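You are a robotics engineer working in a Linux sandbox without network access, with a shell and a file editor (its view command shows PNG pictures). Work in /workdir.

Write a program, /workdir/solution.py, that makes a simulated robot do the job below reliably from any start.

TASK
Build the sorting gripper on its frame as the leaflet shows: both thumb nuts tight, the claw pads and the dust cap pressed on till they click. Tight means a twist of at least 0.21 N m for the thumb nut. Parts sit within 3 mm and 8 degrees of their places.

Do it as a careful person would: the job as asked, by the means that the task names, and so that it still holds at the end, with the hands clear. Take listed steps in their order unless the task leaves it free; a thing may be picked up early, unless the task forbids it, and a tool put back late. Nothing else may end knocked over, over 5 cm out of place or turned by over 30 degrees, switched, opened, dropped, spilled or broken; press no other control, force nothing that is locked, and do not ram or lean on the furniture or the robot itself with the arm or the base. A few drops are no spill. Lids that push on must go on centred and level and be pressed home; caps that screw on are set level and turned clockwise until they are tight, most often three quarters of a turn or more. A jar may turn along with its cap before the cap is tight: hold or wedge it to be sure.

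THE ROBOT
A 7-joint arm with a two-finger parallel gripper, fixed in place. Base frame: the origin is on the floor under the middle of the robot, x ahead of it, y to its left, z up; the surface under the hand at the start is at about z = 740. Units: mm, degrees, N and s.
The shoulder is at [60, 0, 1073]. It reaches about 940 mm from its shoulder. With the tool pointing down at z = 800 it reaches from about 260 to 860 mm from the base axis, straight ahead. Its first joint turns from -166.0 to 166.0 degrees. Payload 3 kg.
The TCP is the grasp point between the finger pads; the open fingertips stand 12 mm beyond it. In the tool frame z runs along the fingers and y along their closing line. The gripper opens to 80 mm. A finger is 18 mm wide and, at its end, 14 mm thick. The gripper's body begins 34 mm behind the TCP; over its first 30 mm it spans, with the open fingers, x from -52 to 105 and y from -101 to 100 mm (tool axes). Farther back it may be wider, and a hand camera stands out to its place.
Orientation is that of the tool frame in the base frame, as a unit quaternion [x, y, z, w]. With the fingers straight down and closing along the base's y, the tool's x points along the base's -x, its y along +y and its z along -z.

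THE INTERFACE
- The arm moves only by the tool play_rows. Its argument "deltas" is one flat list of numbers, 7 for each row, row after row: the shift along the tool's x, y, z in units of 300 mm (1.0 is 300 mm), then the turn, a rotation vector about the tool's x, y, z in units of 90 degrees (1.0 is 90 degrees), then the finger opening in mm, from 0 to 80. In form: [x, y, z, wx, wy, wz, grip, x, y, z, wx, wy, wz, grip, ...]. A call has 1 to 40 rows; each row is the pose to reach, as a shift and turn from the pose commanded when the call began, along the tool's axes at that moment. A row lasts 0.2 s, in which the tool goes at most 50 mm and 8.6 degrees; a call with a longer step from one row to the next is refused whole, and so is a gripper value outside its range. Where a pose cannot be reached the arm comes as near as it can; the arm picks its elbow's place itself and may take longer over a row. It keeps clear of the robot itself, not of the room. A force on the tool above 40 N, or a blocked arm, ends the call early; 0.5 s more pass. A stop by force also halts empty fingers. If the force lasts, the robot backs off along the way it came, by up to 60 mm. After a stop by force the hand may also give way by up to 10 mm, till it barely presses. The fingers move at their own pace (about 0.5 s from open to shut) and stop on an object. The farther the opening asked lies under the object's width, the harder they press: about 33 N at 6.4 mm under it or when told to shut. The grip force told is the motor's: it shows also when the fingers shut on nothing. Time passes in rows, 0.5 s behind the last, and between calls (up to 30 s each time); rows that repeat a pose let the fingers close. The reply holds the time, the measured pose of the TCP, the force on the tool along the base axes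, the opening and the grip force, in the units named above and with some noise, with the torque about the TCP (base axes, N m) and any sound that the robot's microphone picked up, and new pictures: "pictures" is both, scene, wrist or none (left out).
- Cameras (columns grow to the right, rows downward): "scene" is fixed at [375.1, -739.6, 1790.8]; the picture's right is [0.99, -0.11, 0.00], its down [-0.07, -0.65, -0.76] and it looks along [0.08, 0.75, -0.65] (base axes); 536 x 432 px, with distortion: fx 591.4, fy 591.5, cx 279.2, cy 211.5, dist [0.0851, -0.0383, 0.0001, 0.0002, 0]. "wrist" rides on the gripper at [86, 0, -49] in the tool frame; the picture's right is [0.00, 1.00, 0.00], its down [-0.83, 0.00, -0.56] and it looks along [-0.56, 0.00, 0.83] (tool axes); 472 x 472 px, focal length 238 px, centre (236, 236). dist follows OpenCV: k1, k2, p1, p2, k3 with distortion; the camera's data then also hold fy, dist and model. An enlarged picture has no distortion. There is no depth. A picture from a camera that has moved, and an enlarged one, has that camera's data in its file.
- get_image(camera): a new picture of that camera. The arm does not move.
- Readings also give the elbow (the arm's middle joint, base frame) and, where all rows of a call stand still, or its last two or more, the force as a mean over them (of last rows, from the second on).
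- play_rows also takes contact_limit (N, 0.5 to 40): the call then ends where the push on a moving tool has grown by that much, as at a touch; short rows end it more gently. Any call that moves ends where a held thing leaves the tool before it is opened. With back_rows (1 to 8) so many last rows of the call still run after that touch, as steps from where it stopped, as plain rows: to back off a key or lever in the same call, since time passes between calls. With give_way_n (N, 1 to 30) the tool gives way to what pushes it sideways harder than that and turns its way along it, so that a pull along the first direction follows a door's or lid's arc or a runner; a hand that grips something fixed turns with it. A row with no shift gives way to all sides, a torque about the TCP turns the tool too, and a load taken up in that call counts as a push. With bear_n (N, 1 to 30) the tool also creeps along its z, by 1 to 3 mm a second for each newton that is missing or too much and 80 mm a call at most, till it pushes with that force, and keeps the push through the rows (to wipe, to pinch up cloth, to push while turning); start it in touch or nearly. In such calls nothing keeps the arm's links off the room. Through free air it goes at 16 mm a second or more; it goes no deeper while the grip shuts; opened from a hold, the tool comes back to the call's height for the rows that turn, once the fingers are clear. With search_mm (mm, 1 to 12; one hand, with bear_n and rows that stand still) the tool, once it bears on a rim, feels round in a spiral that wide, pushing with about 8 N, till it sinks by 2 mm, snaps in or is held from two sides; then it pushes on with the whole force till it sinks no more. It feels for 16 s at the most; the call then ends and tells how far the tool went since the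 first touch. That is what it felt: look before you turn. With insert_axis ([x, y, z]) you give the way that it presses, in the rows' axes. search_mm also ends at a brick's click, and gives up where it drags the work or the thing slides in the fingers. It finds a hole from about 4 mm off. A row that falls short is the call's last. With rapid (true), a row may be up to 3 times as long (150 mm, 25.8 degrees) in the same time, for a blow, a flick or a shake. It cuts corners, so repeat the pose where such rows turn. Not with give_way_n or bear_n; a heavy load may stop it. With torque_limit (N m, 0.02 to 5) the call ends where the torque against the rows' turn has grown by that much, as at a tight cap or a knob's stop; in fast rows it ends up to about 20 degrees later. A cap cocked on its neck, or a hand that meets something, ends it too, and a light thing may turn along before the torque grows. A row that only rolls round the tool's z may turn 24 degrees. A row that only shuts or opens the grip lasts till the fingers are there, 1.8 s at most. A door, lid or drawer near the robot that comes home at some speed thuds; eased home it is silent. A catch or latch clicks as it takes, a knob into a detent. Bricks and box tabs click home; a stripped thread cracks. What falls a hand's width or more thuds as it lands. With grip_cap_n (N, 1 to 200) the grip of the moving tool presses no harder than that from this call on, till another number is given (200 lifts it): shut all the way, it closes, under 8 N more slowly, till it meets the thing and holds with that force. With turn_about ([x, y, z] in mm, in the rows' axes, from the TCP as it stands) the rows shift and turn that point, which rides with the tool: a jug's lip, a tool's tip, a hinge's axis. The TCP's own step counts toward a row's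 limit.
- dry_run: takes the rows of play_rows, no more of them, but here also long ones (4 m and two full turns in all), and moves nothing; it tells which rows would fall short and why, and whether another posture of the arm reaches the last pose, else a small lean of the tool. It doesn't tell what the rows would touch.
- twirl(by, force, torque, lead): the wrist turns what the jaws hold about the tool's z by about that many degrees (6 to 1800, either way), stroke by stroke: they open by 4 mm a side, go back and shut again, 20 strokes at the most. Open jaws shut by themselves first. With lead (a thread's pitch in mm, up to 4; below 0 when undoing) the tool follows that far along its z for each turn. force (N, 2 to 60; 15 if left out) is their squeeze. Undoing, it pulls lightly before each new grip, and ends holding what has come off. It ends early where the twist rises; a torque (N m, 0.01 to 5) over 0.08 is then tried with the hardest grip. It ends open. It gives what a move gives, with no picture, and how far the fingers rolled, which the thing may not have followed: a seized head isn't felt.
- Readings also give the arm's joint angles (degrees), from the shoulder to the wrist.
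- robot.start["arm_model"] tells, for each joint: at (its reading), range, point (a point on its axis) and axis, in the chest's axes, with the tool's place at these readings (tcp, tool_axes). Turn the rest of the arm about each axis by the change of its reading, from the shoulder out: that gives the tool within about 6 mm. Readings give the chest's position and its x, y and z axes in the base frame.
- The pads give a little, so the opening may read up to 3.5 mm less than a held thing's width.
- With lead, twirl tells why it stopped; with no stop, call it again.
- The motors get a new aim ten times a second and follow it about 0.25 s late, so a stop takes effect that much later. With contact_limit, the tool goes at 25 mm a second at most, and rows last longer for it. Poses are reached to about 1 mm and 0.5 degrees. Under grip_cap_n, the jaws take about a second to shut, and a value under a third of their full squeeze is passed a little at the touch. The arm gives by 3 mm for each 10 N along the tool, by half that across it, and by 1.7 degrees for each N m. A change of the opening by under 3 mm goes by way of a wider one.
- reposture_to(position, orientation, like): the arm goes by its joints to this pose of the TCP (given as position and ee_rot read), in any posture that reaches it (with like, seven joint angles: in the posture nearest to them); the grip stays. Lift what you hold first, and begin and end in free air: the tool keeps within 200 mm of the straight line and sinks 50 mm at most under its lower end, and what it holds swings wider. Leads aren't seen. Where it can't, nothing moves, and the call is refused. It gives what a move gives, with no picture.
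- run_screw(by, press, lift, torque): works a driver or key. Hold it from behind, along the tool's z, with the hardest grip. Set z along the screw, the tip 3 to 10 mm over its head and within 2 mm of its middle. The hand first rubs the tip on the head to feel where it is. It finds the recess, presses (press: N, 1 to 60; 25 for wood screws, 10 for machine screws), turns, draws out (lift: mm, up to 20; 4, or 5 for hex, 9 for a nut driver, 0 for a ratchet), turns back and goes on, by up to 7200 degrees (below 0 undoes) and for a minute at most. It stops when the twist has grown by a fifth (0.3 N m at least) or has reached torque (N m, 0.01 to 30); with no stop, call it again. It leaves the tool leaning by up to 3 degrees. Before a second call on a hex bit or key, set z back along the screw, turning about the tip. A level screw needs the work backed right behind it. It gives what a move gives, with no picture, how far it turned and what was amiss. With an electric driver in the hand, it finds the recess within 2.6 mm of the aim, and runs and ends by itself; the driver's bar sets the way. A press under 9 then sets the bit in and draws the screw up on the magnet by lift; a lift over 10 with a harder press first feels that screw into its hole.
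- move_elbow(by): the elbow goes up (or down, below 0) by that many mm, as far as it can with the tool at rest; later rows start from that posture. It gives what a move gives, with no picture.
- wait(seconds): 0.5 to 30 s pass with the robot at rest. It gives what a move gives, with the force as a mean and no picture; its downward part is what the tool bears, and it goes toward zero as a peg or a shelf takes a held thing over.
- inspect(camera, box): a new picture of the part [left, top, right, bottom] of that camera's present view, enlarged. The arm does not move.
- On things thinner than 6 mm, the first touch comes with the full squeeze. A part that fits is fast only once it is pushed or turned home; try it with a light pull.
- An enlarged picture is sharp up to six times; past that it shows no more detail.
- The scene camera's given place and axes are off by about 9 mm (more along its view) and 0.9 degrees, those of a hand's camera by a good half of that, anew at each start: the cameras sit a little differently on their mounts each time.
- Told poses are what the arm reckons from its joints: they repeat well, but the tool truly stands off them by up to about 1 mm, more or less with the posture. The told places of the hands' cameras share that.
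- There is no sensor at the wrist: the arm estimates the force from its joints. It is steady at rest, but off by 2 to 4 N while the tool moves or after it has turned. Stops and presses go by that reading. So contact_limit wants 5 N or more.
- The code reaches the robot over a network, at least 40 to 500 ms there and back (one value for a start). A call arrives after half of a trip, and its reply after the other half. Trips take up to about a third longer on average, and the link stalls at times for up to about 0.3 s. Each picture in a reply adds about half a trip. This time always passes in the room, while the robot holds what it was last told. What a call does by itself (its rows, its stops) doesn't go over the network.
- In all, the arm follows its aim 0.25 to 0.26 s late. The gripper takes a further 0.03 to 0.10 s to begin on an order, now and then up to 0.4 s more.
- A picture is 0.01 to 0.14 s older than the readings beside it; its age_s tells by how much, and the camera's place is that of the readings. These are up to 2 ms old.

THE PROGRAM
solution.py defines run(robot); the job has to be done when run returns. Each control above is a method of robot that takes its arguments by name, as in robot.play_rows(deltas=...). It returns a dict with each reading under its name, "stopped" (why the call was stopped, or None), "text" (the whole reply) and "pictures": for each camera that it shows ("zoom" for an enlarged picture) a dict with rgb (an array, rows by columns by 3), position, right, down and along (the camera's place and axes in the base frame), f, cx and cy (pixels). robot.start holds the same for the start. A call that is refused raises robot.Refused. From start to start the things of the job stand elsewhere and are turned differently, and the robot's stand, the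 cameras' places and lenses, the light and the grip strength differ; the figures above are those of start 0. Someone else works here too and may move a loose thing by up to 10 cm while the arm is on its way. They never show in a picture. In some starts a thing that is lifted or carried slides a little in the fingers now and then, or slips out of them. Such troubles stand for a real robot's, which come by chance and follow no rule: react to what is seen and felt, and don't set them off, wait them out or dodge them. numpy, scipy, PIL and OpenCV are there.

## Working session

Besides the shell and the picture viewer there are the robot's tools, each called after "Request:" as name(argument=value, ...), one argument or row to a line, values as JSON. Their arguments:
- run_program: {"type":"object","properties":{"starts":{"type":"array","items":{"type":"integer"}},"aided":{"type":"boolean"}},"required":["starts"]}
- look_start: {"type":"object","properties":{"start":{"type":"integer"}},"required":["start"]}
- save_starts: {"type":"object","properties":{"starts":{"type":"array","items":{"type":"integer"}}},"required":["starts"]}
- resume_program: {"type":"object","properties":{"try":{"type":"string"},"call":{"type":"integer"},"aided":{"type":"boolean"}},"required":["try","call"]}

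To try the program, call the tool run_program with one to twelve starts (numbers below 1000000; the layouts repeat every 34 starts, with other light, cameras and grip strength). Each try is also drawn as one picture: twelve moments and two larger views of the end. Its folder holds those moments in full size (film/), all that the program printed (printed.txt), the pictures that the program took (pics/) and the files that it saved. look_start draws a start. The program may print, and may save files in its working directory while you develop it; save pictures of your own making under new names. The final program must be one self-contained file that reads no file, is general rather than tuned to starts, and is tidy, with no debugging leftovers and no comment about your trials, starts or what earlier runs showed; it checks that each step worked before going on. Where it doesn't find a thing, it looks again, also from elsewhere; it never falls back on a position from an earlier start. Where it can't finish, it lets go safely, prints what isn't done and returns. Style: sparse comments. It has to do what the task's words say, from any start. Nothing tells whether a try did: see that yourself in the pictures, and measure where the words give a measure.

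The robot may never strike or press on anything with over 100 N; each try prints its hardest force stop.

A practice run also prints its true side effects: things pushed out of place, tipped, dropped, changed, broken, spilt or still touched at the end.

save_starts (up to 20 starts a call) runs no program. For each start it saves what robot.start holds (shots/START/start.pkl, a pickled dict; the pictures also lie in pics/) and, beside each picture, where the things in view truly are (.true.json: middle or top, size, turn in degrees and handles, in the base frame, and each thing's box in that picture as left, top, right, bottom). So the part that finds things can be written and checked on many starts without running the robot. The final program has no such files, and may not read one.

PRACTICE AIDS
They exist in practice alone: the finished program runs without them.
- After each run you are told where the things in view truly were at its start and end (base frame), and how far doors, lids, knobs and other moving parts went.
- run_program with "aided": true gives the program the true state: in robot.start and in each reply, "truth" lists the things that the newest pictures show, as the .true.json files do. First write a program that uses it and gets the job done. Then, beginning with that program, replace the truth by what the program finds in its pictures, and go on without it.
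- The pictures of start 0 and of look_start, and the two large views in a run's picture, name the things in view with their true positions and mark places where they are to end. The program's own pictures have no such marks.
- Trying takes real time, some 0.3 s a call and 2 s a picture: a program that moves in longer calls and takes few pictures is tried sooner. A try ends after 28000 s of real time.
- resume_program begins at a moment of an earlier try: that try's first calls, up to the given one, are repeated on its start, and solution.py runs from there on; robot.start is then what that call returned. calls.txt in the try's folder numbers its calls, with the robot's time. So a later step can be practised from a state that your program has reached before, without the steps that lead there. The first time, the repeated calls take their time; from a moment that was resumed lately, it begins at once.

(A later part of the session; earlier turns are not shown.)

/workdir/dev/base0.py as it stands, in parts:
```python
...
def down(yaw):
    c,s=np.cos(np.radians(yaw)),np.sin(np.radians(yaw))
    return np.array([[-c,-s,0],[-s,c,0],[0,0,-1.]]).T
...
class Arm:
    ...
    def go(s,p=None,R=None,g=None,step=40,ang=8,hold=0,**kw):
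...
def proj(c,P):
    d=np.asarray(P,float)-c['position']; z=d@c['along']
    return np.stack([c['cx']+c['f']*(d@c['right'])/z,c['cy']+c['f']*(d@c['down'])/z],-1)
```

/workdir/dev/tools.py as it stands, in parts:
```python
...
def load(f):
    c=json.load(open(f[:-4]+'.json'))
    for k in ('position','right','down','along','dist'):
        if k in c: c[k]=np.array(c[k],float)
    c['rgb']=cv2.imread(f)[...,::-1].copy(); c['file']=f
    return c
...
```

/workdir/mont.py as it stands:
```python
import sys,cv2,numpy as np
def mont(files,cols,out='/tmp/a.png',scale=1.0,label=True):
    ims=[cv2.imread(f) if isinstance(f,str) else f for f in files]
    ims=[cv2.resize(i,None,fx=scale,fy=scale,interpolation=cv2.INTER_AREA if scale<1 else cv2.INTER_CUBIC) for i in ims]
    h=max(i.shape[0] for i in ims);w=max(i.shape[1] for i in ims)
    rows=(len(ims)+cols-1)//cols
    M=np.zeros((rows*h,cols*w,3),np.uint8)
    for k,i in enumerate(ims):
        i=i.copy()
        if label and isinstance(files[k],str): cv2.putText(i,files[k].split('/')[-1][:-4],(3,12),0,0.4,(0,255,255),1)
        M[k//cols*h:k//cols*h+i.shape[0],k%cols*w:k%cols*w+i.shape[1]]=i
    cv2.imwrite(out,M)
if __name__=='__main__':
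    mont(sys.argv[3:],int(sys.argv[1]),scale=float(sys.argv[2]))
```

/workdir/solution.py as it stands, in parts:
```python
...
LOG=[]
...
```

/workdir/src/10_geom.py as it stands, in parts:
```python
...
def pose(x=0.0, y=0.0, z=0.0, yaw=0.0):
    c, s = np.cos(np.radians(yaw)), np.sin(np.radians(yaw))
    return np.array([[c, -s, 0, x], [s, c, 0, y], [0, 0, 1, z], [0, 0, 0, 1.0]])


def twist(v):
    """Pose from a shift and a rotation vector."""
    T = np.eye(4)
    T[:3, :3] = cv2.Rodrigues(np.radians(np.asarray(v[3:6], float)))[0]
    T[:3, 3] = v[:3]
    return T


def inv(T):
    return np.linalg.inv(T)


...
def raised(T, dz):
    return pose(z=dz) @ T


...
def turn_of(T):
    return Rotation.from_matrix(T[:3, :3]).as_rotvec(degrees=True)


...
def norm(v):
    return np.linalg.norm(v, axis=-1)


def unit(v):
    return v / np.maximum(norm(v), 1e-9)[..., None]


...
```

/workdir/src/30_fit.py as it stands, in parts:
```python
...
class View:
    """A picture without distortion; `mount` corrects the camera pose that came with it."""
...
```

View /tmp/a.png

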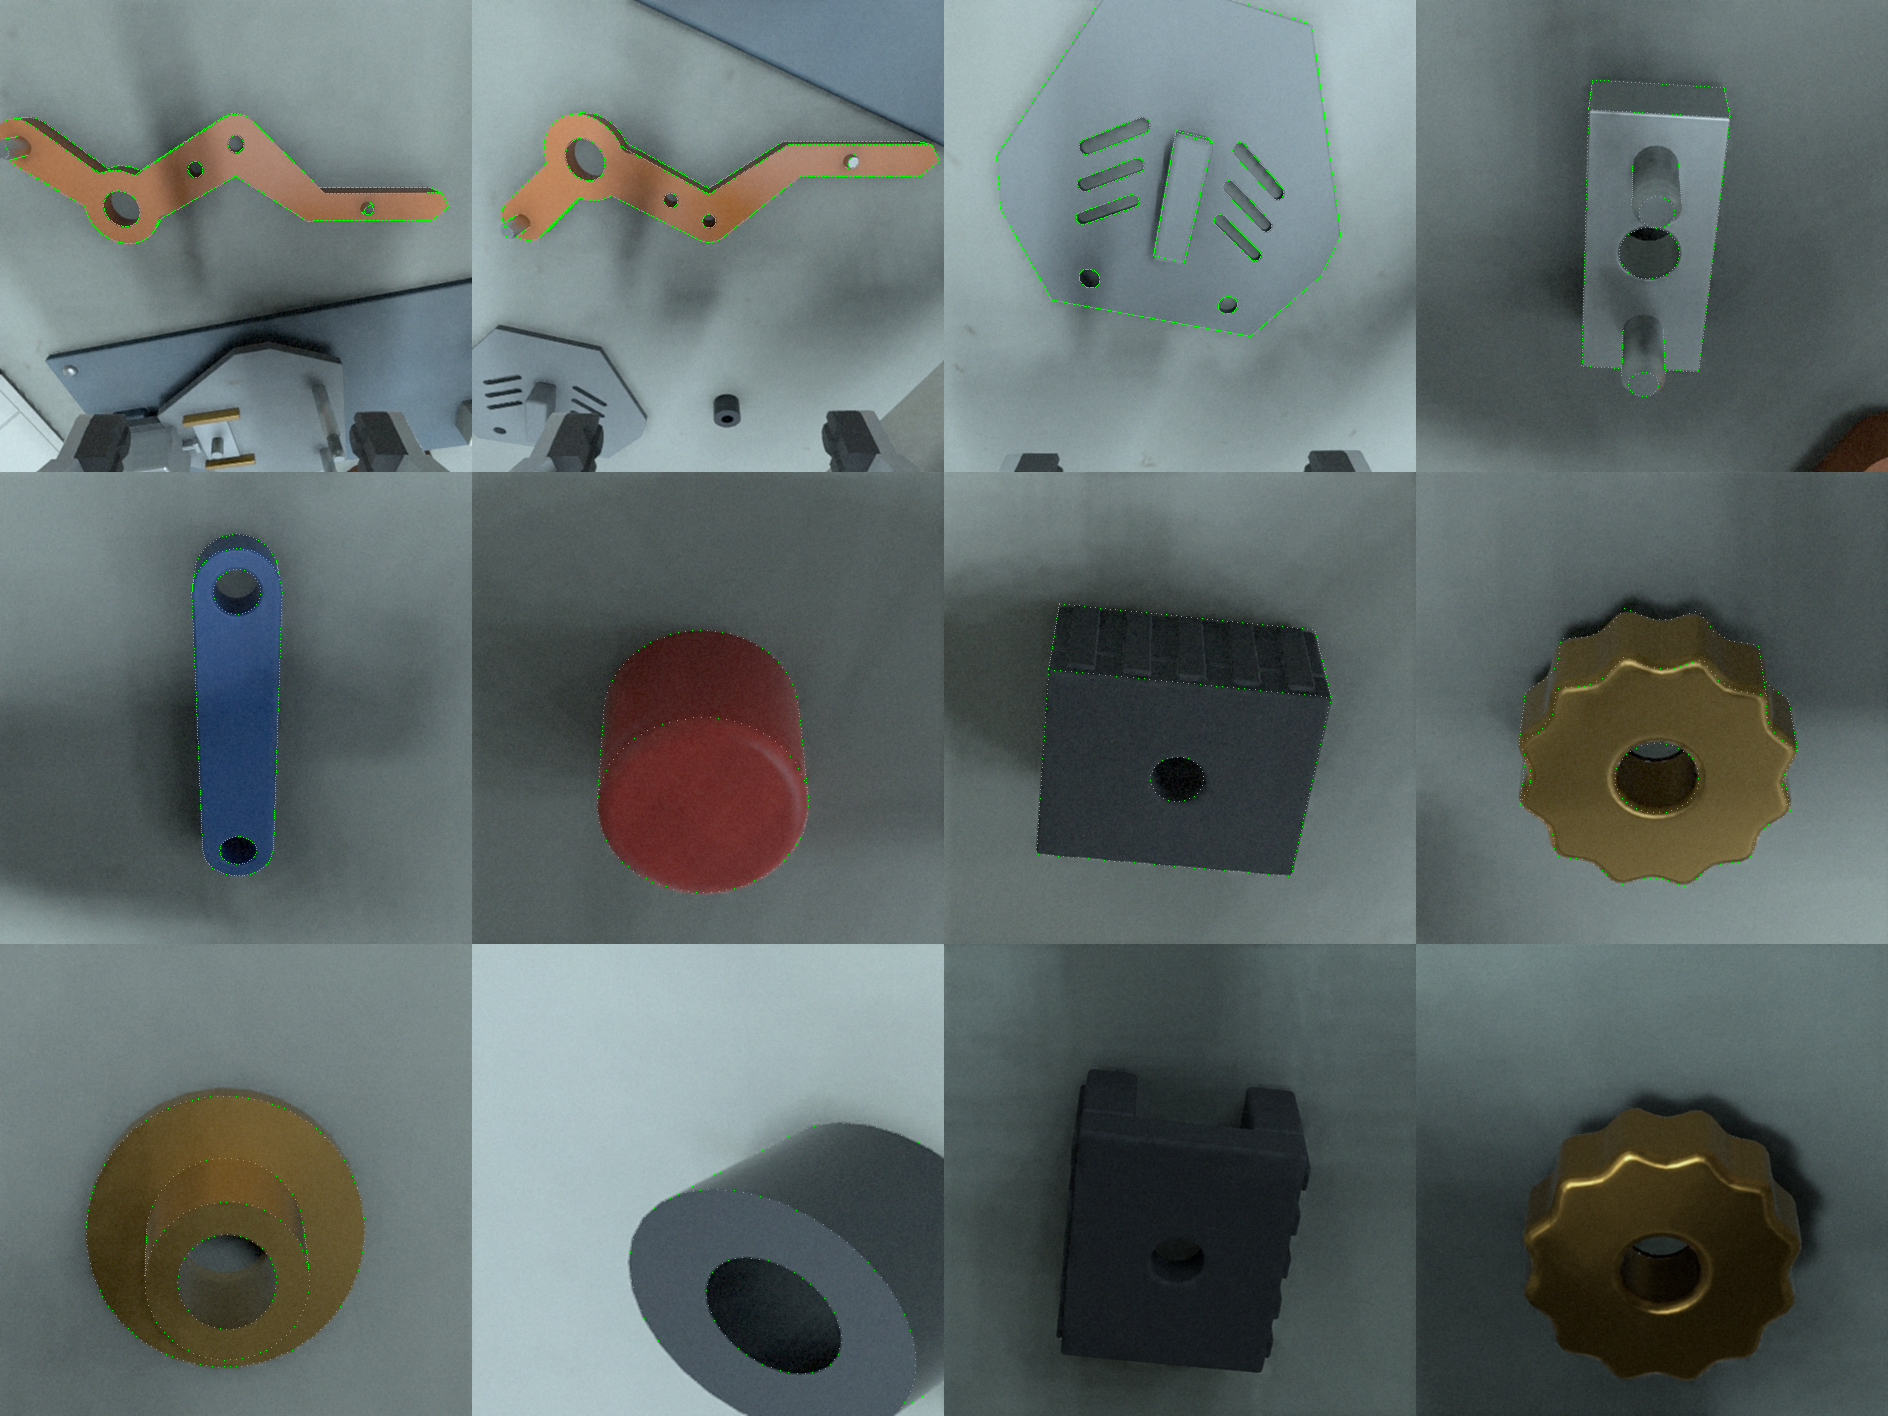

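```bash
cd /workdir; python3 -c "
import json,numpy as np
R=[]
for s in range(34):
    d={}
    for c in ('scene','wrist'):
        for x in json.load(open(f'shots/{s}/pics/000_{c}.true.json'))['things']: d[tuple(x['centre'])]=x
    for x in d.values():
        if x['name']!='leaflet': R.append((round(np.hypot(x['centre'][0]-60,x['centre'][1])),s,x['name']))
        else: print(s,x['centre'],x['yaw'],end='; ')
R.sort();print();print(R[:16]);print(R[-50:])
"
cat dev/base0.py > solution.py; cat >> solution.py <<'E'
def dry(a,Ts):
    rows=[]
    for p,R in Ts:
        rows+=list(a.R.T@(np.array(p)-a.p)/300)+list(Rot.from_matrix(a.R.T@R).as_rotvec(degrees=True)/90)+[40]
    return a.r.dry_run(deltas=[float(x) for x in rows])
def run(robot):
    a=Arm(robot); LOG=[]
    a.go([450,0,950],down(0))
    for r in (780,800,820,880):
        d=dry(a,[([60+r,0,850],down(0)),([60+r,0,760],down(0))]); print(r,d)
    for r in (185,210,240,280):
      for yaw in (0,-90,90,170):
        d=dry(a,[([400,0,850],down(yaw)),([60+r,0,850],down(yaw)),([60+r,0,800],down(yaw)),([60+r,0,755],down(yaw))]); print(r,yaw,d['text'])
    sc=robot.start['pictures']['scene']
    b=np.degrees(np.arctan2(-sc['position'][1]+100,500-sc['position'][0]))
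    P=np.array([500,100,1000.]);d=P-sc['position'];d/=np.linalg.norm(d);el=np.degrees(np.arcsin(-d[2]))
    for R in (down(b+90)@Rot.from_euler('x',-el,degrees=True).as_matrix(),down(b+180)@Rot.from_euler('y',-el,degrees=True).as_matrix()):
        a.go(P,down(b+90))
        r=a.go(P,R,g=40,hold=3,pictures='wrist');LOG.append(r);print(R.T@d)
        q=proj(sc,P-R[:,2]*60);LOG.append(robot.inspect(camera='scene',box=[int(max(0,q[0]-90)),int(max(0,q[1]-75)),int(q[0]+90),int(q[1]+75)]))
        q=proj(sc,P-R[:,2]*15);LOG.append(robot.inspect(camera='scene',box=[int(q[0]-35),int(q[1]-30),int(q[0]+35),int(q[1]+30)]))
    LOG.append(robot.inspect(camera='wrist',box=[136,250,336,450]))
    a.go(g=0,hold=3)
    LOG.append(robot.inspect(camera='wrist',box=[176,290,296,410]))
    pickle.dump(LOG,open('log.pkl','wb'))
E
```

```text
8 [664.0, 593.0, 873.0] -45.0; 10 [897.0, 112.0, 873.0] -99.0; 13 [629.0, 573.0, 873.0] -59.0; 17 [537.0, 732.0, 873.0] -35.0; 
[(186, 32, 'drive link'), (188, 32, 'dust cap'), (291, 32, 'drive yoke'), (292, 26, 'drive link'), (294, 30, 'flanged bush'), (310, 3, 'claw pad'), (316, 22, 'drive yoke'), (316, 28, 'dust cap'), (335, 1, 'drive yoke'), (340, 17, 'drive yoke'), (351, 13, 'drive yoke'), (352, 3, 'dust cap'), (353, 4, 'flanged bush'), (354, 14, 'dust cap'), (356, 32, 'thumb nut'), (359, 12, 'claw pad')]
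[(770, 10, 'claw pad'), (771, 5, 'dust cap'), (771, 11, 'drive yoke'), (771, 18, 'drive link'), (772, 2, 'claw pad'), (773, 7, 'drive yoke'), (774, 1, 'claw pad'), (774, 19, 'drive link'), (775, 11, 'drive link'), (777, 2, 'flanged bush'), (779, 2, 'claw pad'), (779, 26, 'flanged bush'), (783, 14, 'flanged bush'), (789, 18, 'drive yoke'), (790, 31, 'drive link'), (791, 17, 'drive link'), (791, 17, 'post spacer'), (792, 25, 'cover plate'), (797, 26, 'cover plate'), (798, 7, 'drive link'), (799, 16, 'claw pad'), (800, 31, 'post spacer'), (802, 12, 'cover plate'), (803, 24, 'drive link'), (804, 5, 'cover plate'), (804, 14, 'drive link'), (805, 15, 'dust cap'), (805, 20, 'flanged bush'), (805, 31, 'flanged bush'), (806, 5, 'flanged bush'), (810, 5, 'thumb nut'), (810, 16, 'cover plate'), (811, 28, 'cover plate'), (813, 10, 'post spacer'), (815, 12, 'flanged bush'), (816, 5, 'thumb nut'), (818, 9, 'cover plate'), (821, 11, 'cover plate'), (826, 6, 'cover plate'), (833, 9, 'drive link'), (835, 23, 'flanged bush'), (840, 17, 'cover plate'), (853, 19, 'cover plate'), (855, 24, 'flanged bush'), (857, 6, 'flanged bush'), (875, 27, 'flanged bush'), (879, 31, 'cover plate'), (880, 24, 'cover plate'), (882, 29, 'cover plate'), (883, 2, 'cover plate')]
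```

Request:
run_program(
  starts=[32],
  aided=true,
)

```text
start 32: the program ran to its end; ended at 21 s after 32 calls; force stops 0; side effects: none; picture: runs/007_start32/film.png
truly, at the start (base frame, mm): flanged bush middle [533.0, 348.0, 749.0], turned -176.0 degrees; left claw middle [386.0, 373.0, 755.0], turned -93.0 degrees; drive link middle [231.0, -73.0, 745.0], turned -114.0 degrees; post spacer middle [236.0, 551.0, 749.0], turned -73.0 degrees; flanged bush middle [488.0, 58.0, 749.0], turned -35.0 degrees; right claw middle [423.0, -22.0, 755.0], turned -90.0 degrees; drive link middle [622.0, -105.0, 745.0], turned -27.0 degrees; post spacer middle [230.0, 604.0, 749.0], turned 146.0 degrees; drive yoke middle [311.0, -147.0, 755.0], turned 149.0 degrees; cover plate middle [576.0, 531.0, 754.0], turned 165.0 degrees; claw pad middle [538.0, -153.0, 749.0], turned 161.0 degrees; thumb nut middle [283.0, -278.0, 748.0], turned 33.0 degrees; claw pad middle [582.0, -223.0, 749.0], turned 22.0 degrees; dust cap middle [248.0, 10.0, 748.0], turned -169.0 degrees
truly, at the end (base frame, mm): flanged bush middle [533.0, 348.0, 749.0], turned -176.0 degrees; left claw middle [386.0, 373.0, 755.0], turned -93.0 degrees; drive link middle [231.0, -73.0, 745.0], turned -114.0 degrees; post spacer middle [236.0, 551.0, 749.0], turned -73.0 degrees; flanged bush middle [488.0, 58.0, 749.0], turned -35.0 degrees; right claw middle [423.0, -22.0, 755.0], turned -90.0 degrees; drive link middle [622.0, -105.0, 745.0], turned -27.0 degrees; post spacer middle [230.0, 604.0, 749.0], turned 146.0 degrees; drive yoke middle [311.0, -147.0, 755.0], turned 149.0 degrees; cover plate middle [576.0, 531.0, 754.0], turned 165.0 degrees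; claw pad middle [538.0, -153.0, 749.0], turned 161.0 degrees; thumb nut middle [283.0, -278.0, 748.0], turned 33.0 degrees; claw pad middle [582.0, -223.0, 749.0], turned 22.0 degrees; thumb nut middle [418.0, -187.0, 748.0], turned -131.0 degrees; dust cap middle [248.0, 10.0, 748.0], turned -169.0 degrees; leaflet middle [742.0, 174.0, 873.0], turned -92.0 degrees
it does with the tool turned by [0.0, 30.0, 0.0] degrees about the base axes)
185 90 would fall short: row 2, 3, 4 (row 2: joint 4 at its end (1 is at the shoulder); short by 74.0 mm and 0.0 degrees; no clear posture reaches the last pose from here; it does with the tool turned by [-21.0, 21.0, 0.0] degrees about the base axes)
185 170 would fall short: row 2, 3, 4 (row 2: joint 4, 7 at its end (1 is at the shoulder); short by 89.0 mm and 0.0 degrees; another posture of the arm reaches the last pose)
210 0 would fall short: row 2, 3, 4 (row 2: joint 4 at its end (1 is at the shoulder); short by 50.0 mm and 0.0 degrees; another posture of the arm reaches the last pose)
210 -90 would fall short: row 2, 3, 4 (row 2: joint 4 at its end (1 is at the shoulder); short by 50.0 mm and 0.0 degrees; another posture of the arm reaches the last pose)
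210 90 would fall short: row 2, 3, 4 (row 2: joint 4 at its end (1 is at the shoulder); short by 50.0 mm and 0.0 degrees; another posture of the arm reaches the last pose)
210 170 would fall short: row 2, 3, 4 (row 2: joint 4, 7 at its end (1 is at the shoulder); short by 64.0 mm and 0.0 degrees; another posture of the arm reaches the last pose)
240 0 would fall short: row 2, 3 (row 2: joint 4 at its end (1 is at the shoulder); short by 19.0 mm and 0.0 degrees; another posture of the arm reaches the last pose)
240 -90 would fall short: row 2, 3 (row 2: joint 4 at its end (1 is at the shoulder); short by 19.0 mm and 0.0 degrees; another posture of the arm reaches the last pose)
240 90 would fall short: row 2, 3 (row 2: joint 4 at its end (1 is at the shoulder); short by 19.0 mm and 0.0 degrees; another posture of the arm reaches the last pose)
240 170 would fall short: row 2, 3, 4 (row 2: the arm would meet the robot's body; short by 40.0 mm and 0.0 degrees; another posture of the arm reaches the last pose)
280 0 would fall short: row 3 (row 3: joint 4 at its end (1 is at the shoulder); short by 6.0 mm and 0.0 degrees; another posture of the arm reaches the last pose)
280 -90 every row is in reach
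280 90 would fall short: row 3 (row 3: joint 4 at its end (1 is at the shoulder); short by 6.0 mm and 0.0 degrees; another posture of the arm reaches the last pose)
280 170 would fall short: row 3, 4 (row 3: joint 4 at its end (1 is at the shoulder); short by 6.0 mm and 0.0 degrees; another posture of the arm reaches the last pose)
[-4.46251474e-17 -1.00000000e+00  1.44875148e-16]
[ 1.00000000e+00 -1.85902055e-16  1.44875148e-16]
```

```bash
cd /workdir; D=$(ls -d runs/*|tail -1); head -c 3500 $D/printed.txt; python3 mont.py 3 1.15 $D/pics/*zoom.png
```

```text
780 {'stopped': None, 'text': 'every row is in reach', 'every row is in reach': '', 'truth': [{'name': 'flanged bush', 'centre': [533.0, 348.0, 749.0], 'size': [32.0, 32.0, 18.0], 'yaw': -176.0, 'tilt': 0, 'foot_top_z': [740.0, 758.0]}, {'name': 'left claw', 'centre': [386.0, 373.0, 755.0], 'size': [61.0, 223.0, 30.0], 'yaw': -93.0, 'tilt': 0, 'foot_top_z': [740.0, 770.0]}, {'name': 'drive link', 'centre': [231.0, -73.0, 745.0], 'size': [87.0, 18.0, 10.0], 'yaw': -114.0, 'tilt': 0, 'foot_top_z': [740.0, 750.0]}, {'name': 'post spacer', 'centre': [236.0, 551.0, 749.0], 'size': [23.0, 23.0, 17.0], 'yaw': -73.0, 'tilt': 0, 'foot_top_z': [740.0, 757.0]}, {'name': 'flanged bush', 'centre': [488.0, 58.0, 749.0], 'size': [32.0, 32.0, 18.0], 'yaw': -35.0, 'tilt': 0, 'foot_top_z': [740.0, 758.0]}, {'name': 'right claw', 'centre': [423.0, -22.0, 755.0], 'size': [61.0, 223.0, 30.0], 'yaw': -90.0, 'tilt': 0, 'foot_top_z': [740.0, 770.0]}, {'name': 'drive link', 'centre': [622.0, -105.0, 745.0], 'size': [87.0, 18.0, 10.0], 'yaw': -27.0, 'tilt': 0, 'foot_top_z': [740.0, 750.0]}, {'name': 'post spacer', 'centre': [230.0, 604.0, 749.0], 'size': [23.0, 23.0, 17.0], 'yaw': 146.0, 'tilt': 0, 'foot_top_z': [740.0, 757.0]}, {'name':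 'drive yoke', 'centre': [311.0, -147.0, 755.0], 'size': [56.0, 24.0, 30.0], 'yaw': 149.0, 'tilt': 0, 'foot_top_z': [740.0, 770.0]}, {'name': 'cover plate', 'centre': [576.0, 531.0, 754.0], 'size': [170.0, 142.0, 28.0], 'yaw': 165.0, 'tilt': 0, 'foot_top_z': [740.0, 768.0]}, {'name': 'claw pad', 'centre': [538.0, -153.0, 749.0], 'size': [29.0, 36.0, 19.0], 'yaw': 161.0, 'tilt': 0, 'foot_top_z': [740.0, 759.0]}, {'name': 'thumb nut', 'centre': [283.0, -278.0, 748.0], 'size': [32.0, 32.0, 16.0], 'yaw': 33.0, 'tilt': 0, 'foot_top_z': [740.0, 756.0]}, {'name': 'claw pad', 'centre': [582.0, -223.0, 749.0], 'size': [29.0, 36.0, 19.0], 'yaw': 22.0, 'tilt': 0, 'foot_top_z': [740.0, 759.0]}, {'name': 'dust cap', 'centre': [248.0, 10.0, 748.0], 'size': [19.0, 19.0, 17.0], 'yaw': -169.0, 'tilt': 0, 'foot_top_z': [740.0, 757.0]}, {'name': 'leaflet', 'centre': [742.0, 174.0, 873.0], 'size': [420.0, 193.0, 265.0], 'yaw': -92.0, 'tilt': 0, 'foot_top_z': [740.0, 1005.0]}], 'pictures': {}}
800 {'stopped': None, 'text': 'every row is in reach', 'every row is in reach': '', 'truth': [{'name': 'flanged bush', 'centre': [533.0, 348.0, 749.0], 'size': [32.0, 32.0, 18.0], 'yaw': -176.0, 'tilt': 0, 'foot_top_z': [740.0, 758.0]}, {'name': 'left claw', 'centre': [386.0, 373.0, 755.0], 'size': [61.0, 223.0, 30.0], 'yaw': -93.0, 'tilt': 0, 'foot_top_z': [740.0, 770.0]}, {'name': 'drive link', 'centre': [231.0, -73.0, 745.0], 'size': [87.0, 18.0, 10.0], 'yaw': -114.0, 'tilt': 0, 'foot_top_z': [740.0, 750.0]}, {'name': 'post spacer', 'centre': [236.0, 551.0, 749.0], 'size': [23.0, 23.0, 17.0], 'yaw': -73.0, 'tilt': 0, 'foot_top_z': [740.0, 757.0]}, {'name': 'flanged bush', 'centre': [488.0, 58.0, 749.0], 'size': [32.0, 32.0, 18.0], 'yaw': -35.0, 'tilt': 0, 'foot_top_z': [740.0, 758.0]}, {'name': 'right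 claw', 'centre': [423.0, -22.0, 755.0], 'size': [61.0, 223.0, 30.0], 'yaw': -90.0, 'tilt': 0, 'foot_top_z': [740.0, 770.0]}, {'name': 'drive link', 'centre': [622.0, -105.0, 745.0], 'size': [87.0, 18.0, 10.0], 'yaw': -27.0, 'tilt': 0, 'foot_top_z': [740.0, 750.0]}, {'name': 'post spacer', 'centre': [230.0, 604.0, 749.0], 'size': [23.0, 23.0, 17.0], 'yaw': 146.0, 'tilt': 0, 'foot_top_z': [740.0, 757.0]}, {'name': 'drive yoke', 'centre': [311.0, -147.0, 755.0], '
```

View /tmp/a.png

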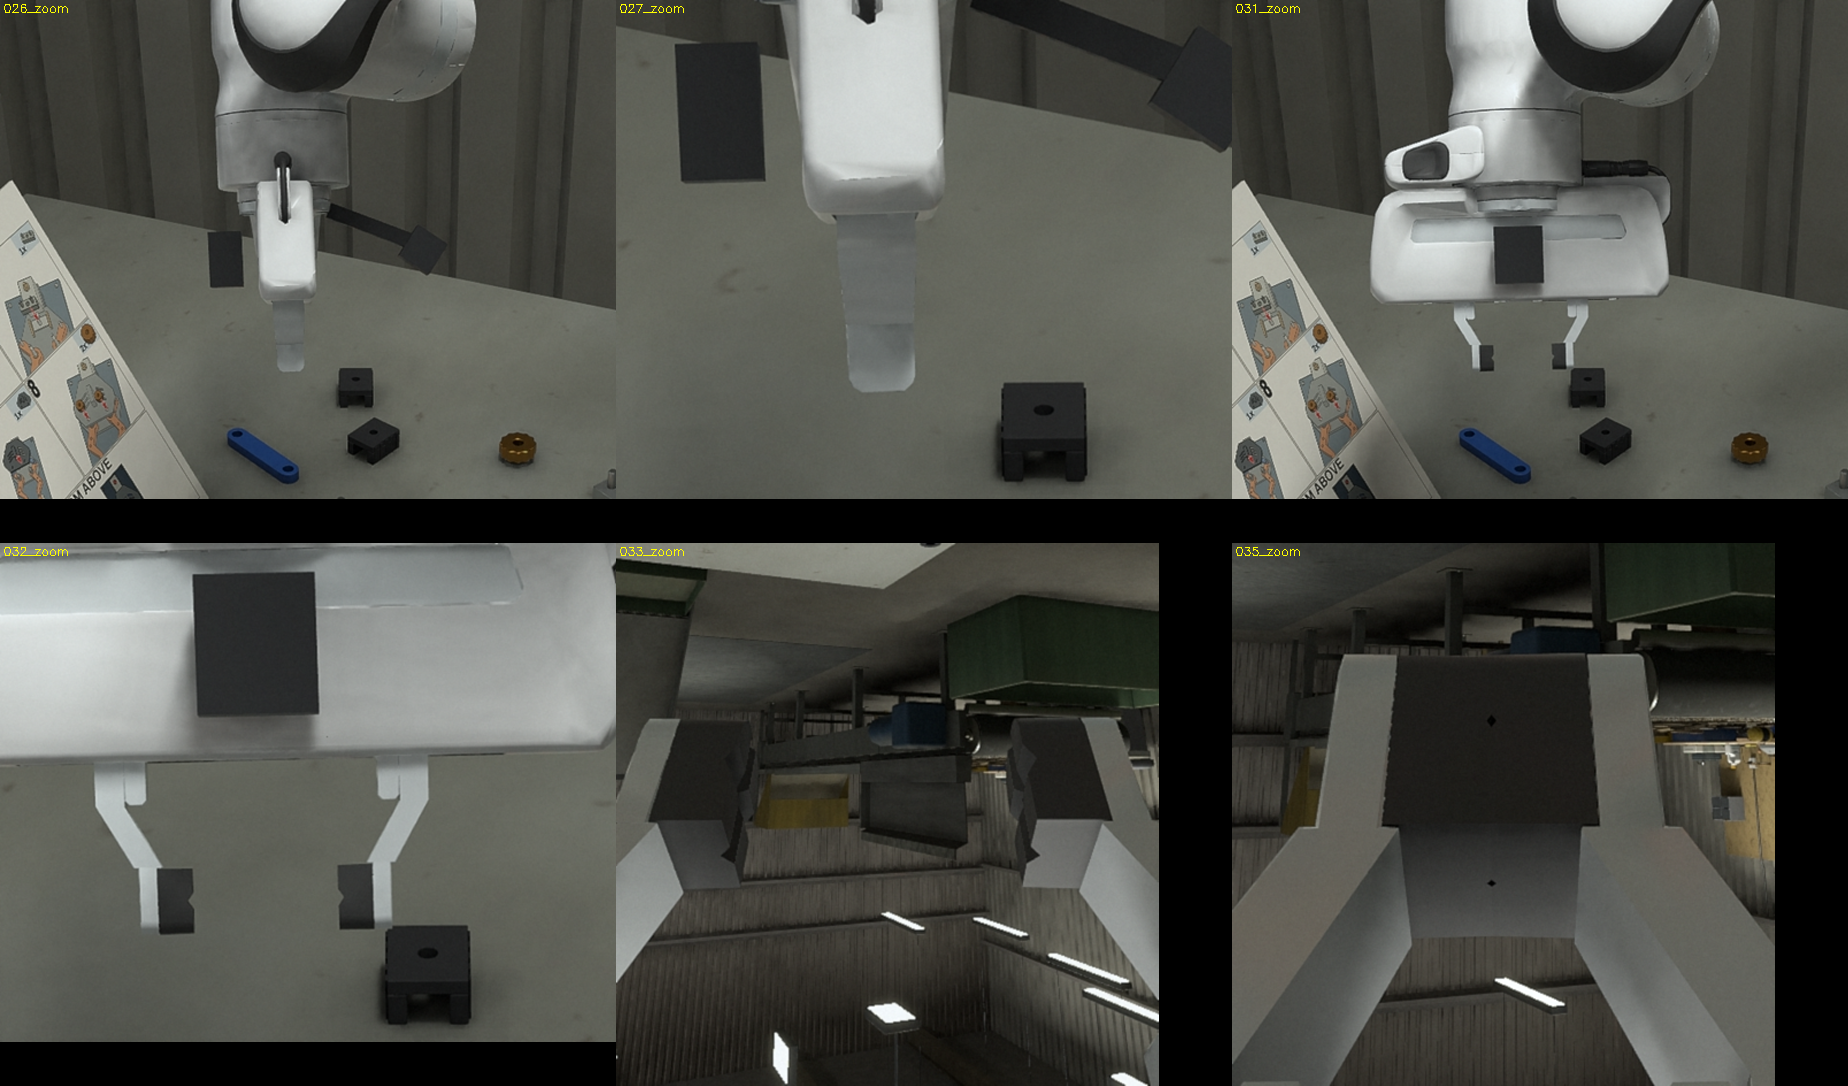

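```bash
cd /workdir; cut -c1-260 runs/007*/printed.txt | sed -n 3,6p; cat > dev/t5.py <<'E'
__name__='x';exec(open('dev/t1.py').read())
def fk(m,q):
    T=np.eye(4)
    for p,a,d in zip(m['point'],m['axis'],np.array(q)-m['at']):
        T=T@pose(*p)@twist([0,0,0,*(unit(np.array(a))*d)])@pose(*-np.array(p))
    E=np.eye(4);E[:3,:3]=np.array(m['tool_axes']).T;E[:3,3]=m['tcp']
    return raised(T@E,1073)
m=pickle.load(open('shots/8/start.pkl','rb'))['arm_model']
for r in L:
    if 'position' in r and np.random.rand()<.3: print(r['joint angles'],fk(m,r['joint angles'])[:3,3]-r['position'])
for s in (0,1,2,8,32):
    d=pickle.load(open(f'shots/{s}/start.pkl','rb'));m=d['arm_model']
    print(fk(m,[0,0,0,90,0,90,0])[:3].ravel(),m['range'][-1],m['point'][0])
# told camera in the tool frame
A=[]
for r in L:
    if 'position' in r:
        v=View(r['pictures']['wrist']);T=np.eye(4);T[:3,:3]=Rotation.from_quat(r['ee_rot']).as_matrix();T[:3,3]=r['position']
        C=inv(T)@v.told;A.append(np.r_[C[:3,3],turn_of(C)])
print(np.mean(A,0),np.std(A,0))
for s in range(8):
    r=pickle.load(open(f'shots/{s}/start.pkl','rb'))
    v=View(r['pictures']['wrist']);T=np.eye(4);T[:3,:3]=Rotation.from_quat(r['ee_rot']).as_matrix();T[:3,3]=r['position']
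    C=inv(T)@v.told;print(np.r_[C[:3,3],turn_of(C)],v.f,v.centre)
mont([f'shots/{s}/pics/000_wrist.png' for s in (2,6,14,15,24,27,31,32)],4,scale=.8,label=False)
E
python3 dev/t5.py
```

```text
820 {'stopped': None, 'text': 'would fall short: row 1, 2 (row 1: the arm is stretched; short by 13.0 mm and 0.0 degrees; no clear posture reaches the last pose from here; it does with the tool turned by [0.0, -30.0, 0.0] degrees about the base axes)', 'would 
880 {'stopped': None, 'text': 'would fall short: row 1, 2 (row 1: the arm is stretched; short by 74.0 mm and 0.0 degrees; no clear posture reaches the last pose from here)', 'would fall short': 'row 1, 2 (row 1: the arm is stretched; short by 74.0 mm and 0.0 d
185 0 would fall short: row 2, 3, 4 (row 2: joint 4 at its end (1 is at the shoulder); short by 74.0 mm and 0.0 degrees; no clear posture reaches the last pose from here; it does with the tool turned by [0.0, 15.0, 0.0] degrees about the base axes)
185 -90 would fall short: row 2, 3, 4 (row 2: joint 4 at its end (1 is at the shoulder); short by 74.0 mm and 0.0 degrees; no clear posture reaches the last pose from here; it does with the tool turned by [0.0, 30.0, 0.0] degrees about the base axes)
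[54.8, 10.0, -11.7, 134.5, 3.6, 35.6, 85.3] [0.07 0.37 0.05]
[56.9, 5.9, -13.8, 142.3, 2.3, 32.1, 111.2] [-0.33  0.42  0.  ]
[53.8, 21.7, -10.6, 124.3, 7.2, 34.6, 83.3] [ 0.33 -0.45 -0.26]
[37.6, 24.0, 5.5, 120.1, -3.9, 35.9, 0.9] [ 0.05  0.04 -0.32]
[13.8, 0.7, 28.0, 159.1, -1.2, 20.1, -92.0] [ 0.6   0.08 -0.03]
[11.7, 0.7, 30.3, 159.2, -0.8, 20.1, 87.6] [-0.3  -0.   -0.16]
[38.3, 18.3, 15.4, 129.8, -9.0, 32.9, 85.6] [0.34 0.45 0.6 ]
[9.8, 23.4, 21.2, 122.9, -14.4, 36.2, -81.8] [ 0.08 -0.58 -0.48]
[22.2, 30.4, 4.0, 108.5, -3.2, 41.0, -4.8] [ 0.6  -0.22  0.9 ]
[56.7, 44.8, 30.1, 90.0, -26.5, 52.3, -54.0] [-0.34  0.42  0.6 ]
[74.0, 34.7, -2.8, 100.7, 2.1, 44.7, 100.0] [ 0.23 -0.87 -0.78]
[26.7, 24.0, -21.5, 129.8, 17.7, 29.0, -78.9] [-0.06  0.31  0.08]
[14.6, 43.9, -26.9, 96.5, 26.1, 46.1, -84.1] [-0.43 -0.5  -0.56]
[163.7, -10.5, -148.6, 152.0, -15.4, 19.9, 119.0] [-0.51 -0.35 -0.19]
[163.6, -64.5, -106.5, 77.6, -61.1, 80.4, 118.6] [-0.33  0.21 -0.19]
[159.6, -72.7, -82.3, 155.6, -76.1, 77.1, -31.9] [-0.18 -0.19 -0.14]
[  -1.     -0.      0.    614.39   -0.      1.      0.     -0.03   -0.      0.     -1.   1264.53] [-209.0, 119.0] [60.0, 0.0, 0.0]
[  -1.     -0.     -0.    614.46   -0.      1.     -0.      0.01    0.     -0.     -1.   1264.45] [-209.0, 119.0] [60.0, 0.0, 0.0]
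[  -1.     -0.      0.    614.52   -0.      1.     -0.      0.01   -0.     -0.     -1.   1264.5 ] [-209.0, 119.0] [60.0, 0.0, 0.0]
[  -1.      0.     -0.    614.55    0.      1.     -0.     -0.03    0.     -0.     -1.   1264.41] [-209.0, 119.0] [60.0, 0.0, 0.0]
[  -1.      0.      0.    614.54    0.      1.     -0.     -0.01   -0.     -0.     -1.   1264.48] [-209.0, 119.0] [60.0, 0.0, 0.0]
[ 85.14  -0.29 -47.58 -26.79 -26.82  87.05] [0.89 0.68 0.18 0.08 0.08 0.05]
[ 86.7   -1.03 -48.7  -26.78 -26.77  87.03] 238.5 [235.5 235.5]
[ 86.     1.3  -48.9  -26.82 -26.92  87.  ] 238.5 [235.5 235.5]
[ 85.8    1.3  -48.7  -26.76 -26.83  87.07] 238.5 [235.5 235.5]
[ 86.9    0.03 -48.9  -26.82 -26.89  87.2 ] 238.5 [235.5 235.5]
[ 87.    -0.05 -49.07 -26.72 -26.78  87.  ] 238.5 [235.5 235.5]
[ 84.9    0.2  -48.83 -26.71 -26.76  87.06] 238.5 [235.5 235.5]
[ 87.     0.77 -48.67 -26.73 -26.84  87.1 ] 238.5 [235.5 235.5]
[ 86.7   -1.1  -48.6  -26.89 -26.69  87.06] 238.5 [235.5 235.5]
```

View /tmp/a.png

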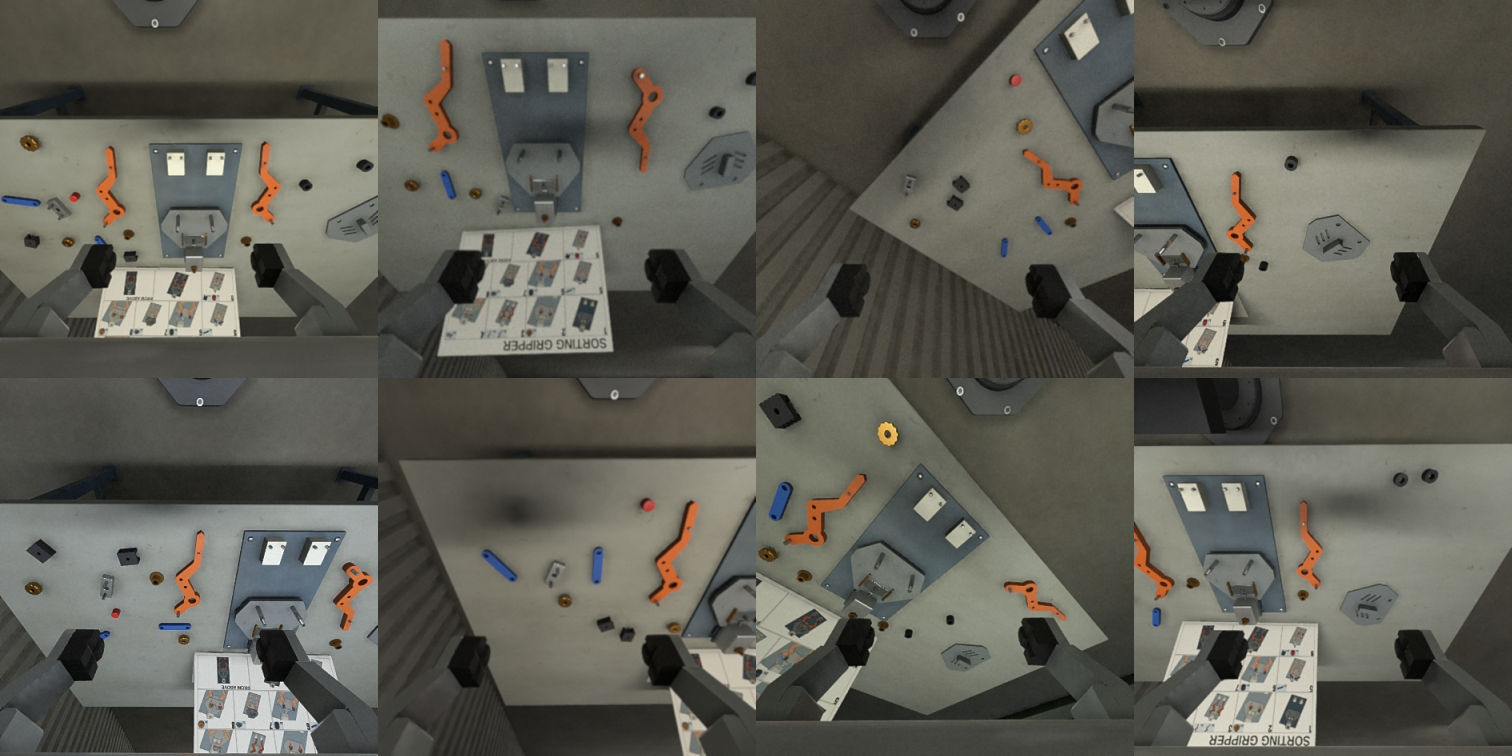

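```bash
cd /workdir; cat > dev/t6.py <<'E'
__name__='x';exec(open('dev/t1.py').read())
A=[];b=[];Rs=[]
for r in L:
    if 'position' in r:
        v=View(r['pictures']['wrist']);R=Rotation.from_quat(r['ee_rot']).as_matrix()
        A.append(np.c_[R,np.eye(3)]);b.append(v.told[:3,3]-r['position']);Rs.append(R.T@v.told[:3,:3])
x=np.linalg.lstsq(np.vstack(A),np.concatenate(b),rcond=None)[0];print(x)
print((np.vstack(A)@x-np.concatenate(b)).reshape(-1,3).T)
np.set_printoptions(precision=5);print(np.mean(Rs,0))
print([r['chest position'] for r in L if 'position' in r][:10])
E
python3 dev/t6.py
```

```text
[ 85.18   0.03 -47.76   0.41  -1.07  -0.17]
[[-0.08 -0.03 -0.12  0.05 -0.06  0.26  0.07 -0.23  0.26 -0.15 -0.13  0.09 -0.05 -0.21 -0.09  0.15 -0.1  -0.07  0.12  0.09  0.13 -0.08 -0.06 -0.02 -0.07  0.2
   0.09  0.08 -0.32  0.01 -0.2  -0.01  0.1  -0.03  0.09  0.29  0.04]
 [-0.16  0.07 -0.09 -0.16 -0.08  0.05 -0.   -0.    0.18  0.02  0.06 -0.15 -0.09 -0.06 -0.16  0.07 -0.03 -0.2   0.1   0.11 -0.19  0.08  0.08 -0.02  0.04 -0.11
   0.13  0.06  0.05 -0.09  0.03  0.15  0.21 -0.05 -0.22  0.26  0.12]
 [-0.27 -0.28 -0.15 -0.05  0.07 -0.11 -0.12  0.18  0.25  0.02 -0.23  0.36 -0.02 -0.05  0.05 -0.43 -0.03  0.14  0.1  -0.13  0.05  0.13  0.03  0.17  0.07  0.01
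   0.17  0.17 -0.23  0.22  0.08 -0.21 -0.05 -0.01 -0.32  0.01  0.44]]
[[ 0.00032 -0.82682 -0.56246]
 [ 1.       0.00054 -0.00022]
 [ 0.00048 -0.56246  0.82682]]
[[-0.0, -0.1, 1073.1], [-0.0, -0.1, 1073.1], [-0.0, -0.1, 1073.1], [-0.0, -0.1, 1073.1], [-0.0, -0.1, 1073.1], [-0.0, -0.1, 1073.1], [-0.0, -0.1, 1073.1], [-0.0, -0.1, 1073.1], [-0.0, -0.1, 1073.1], [-0.0, -0.1, 1073.1]]
```

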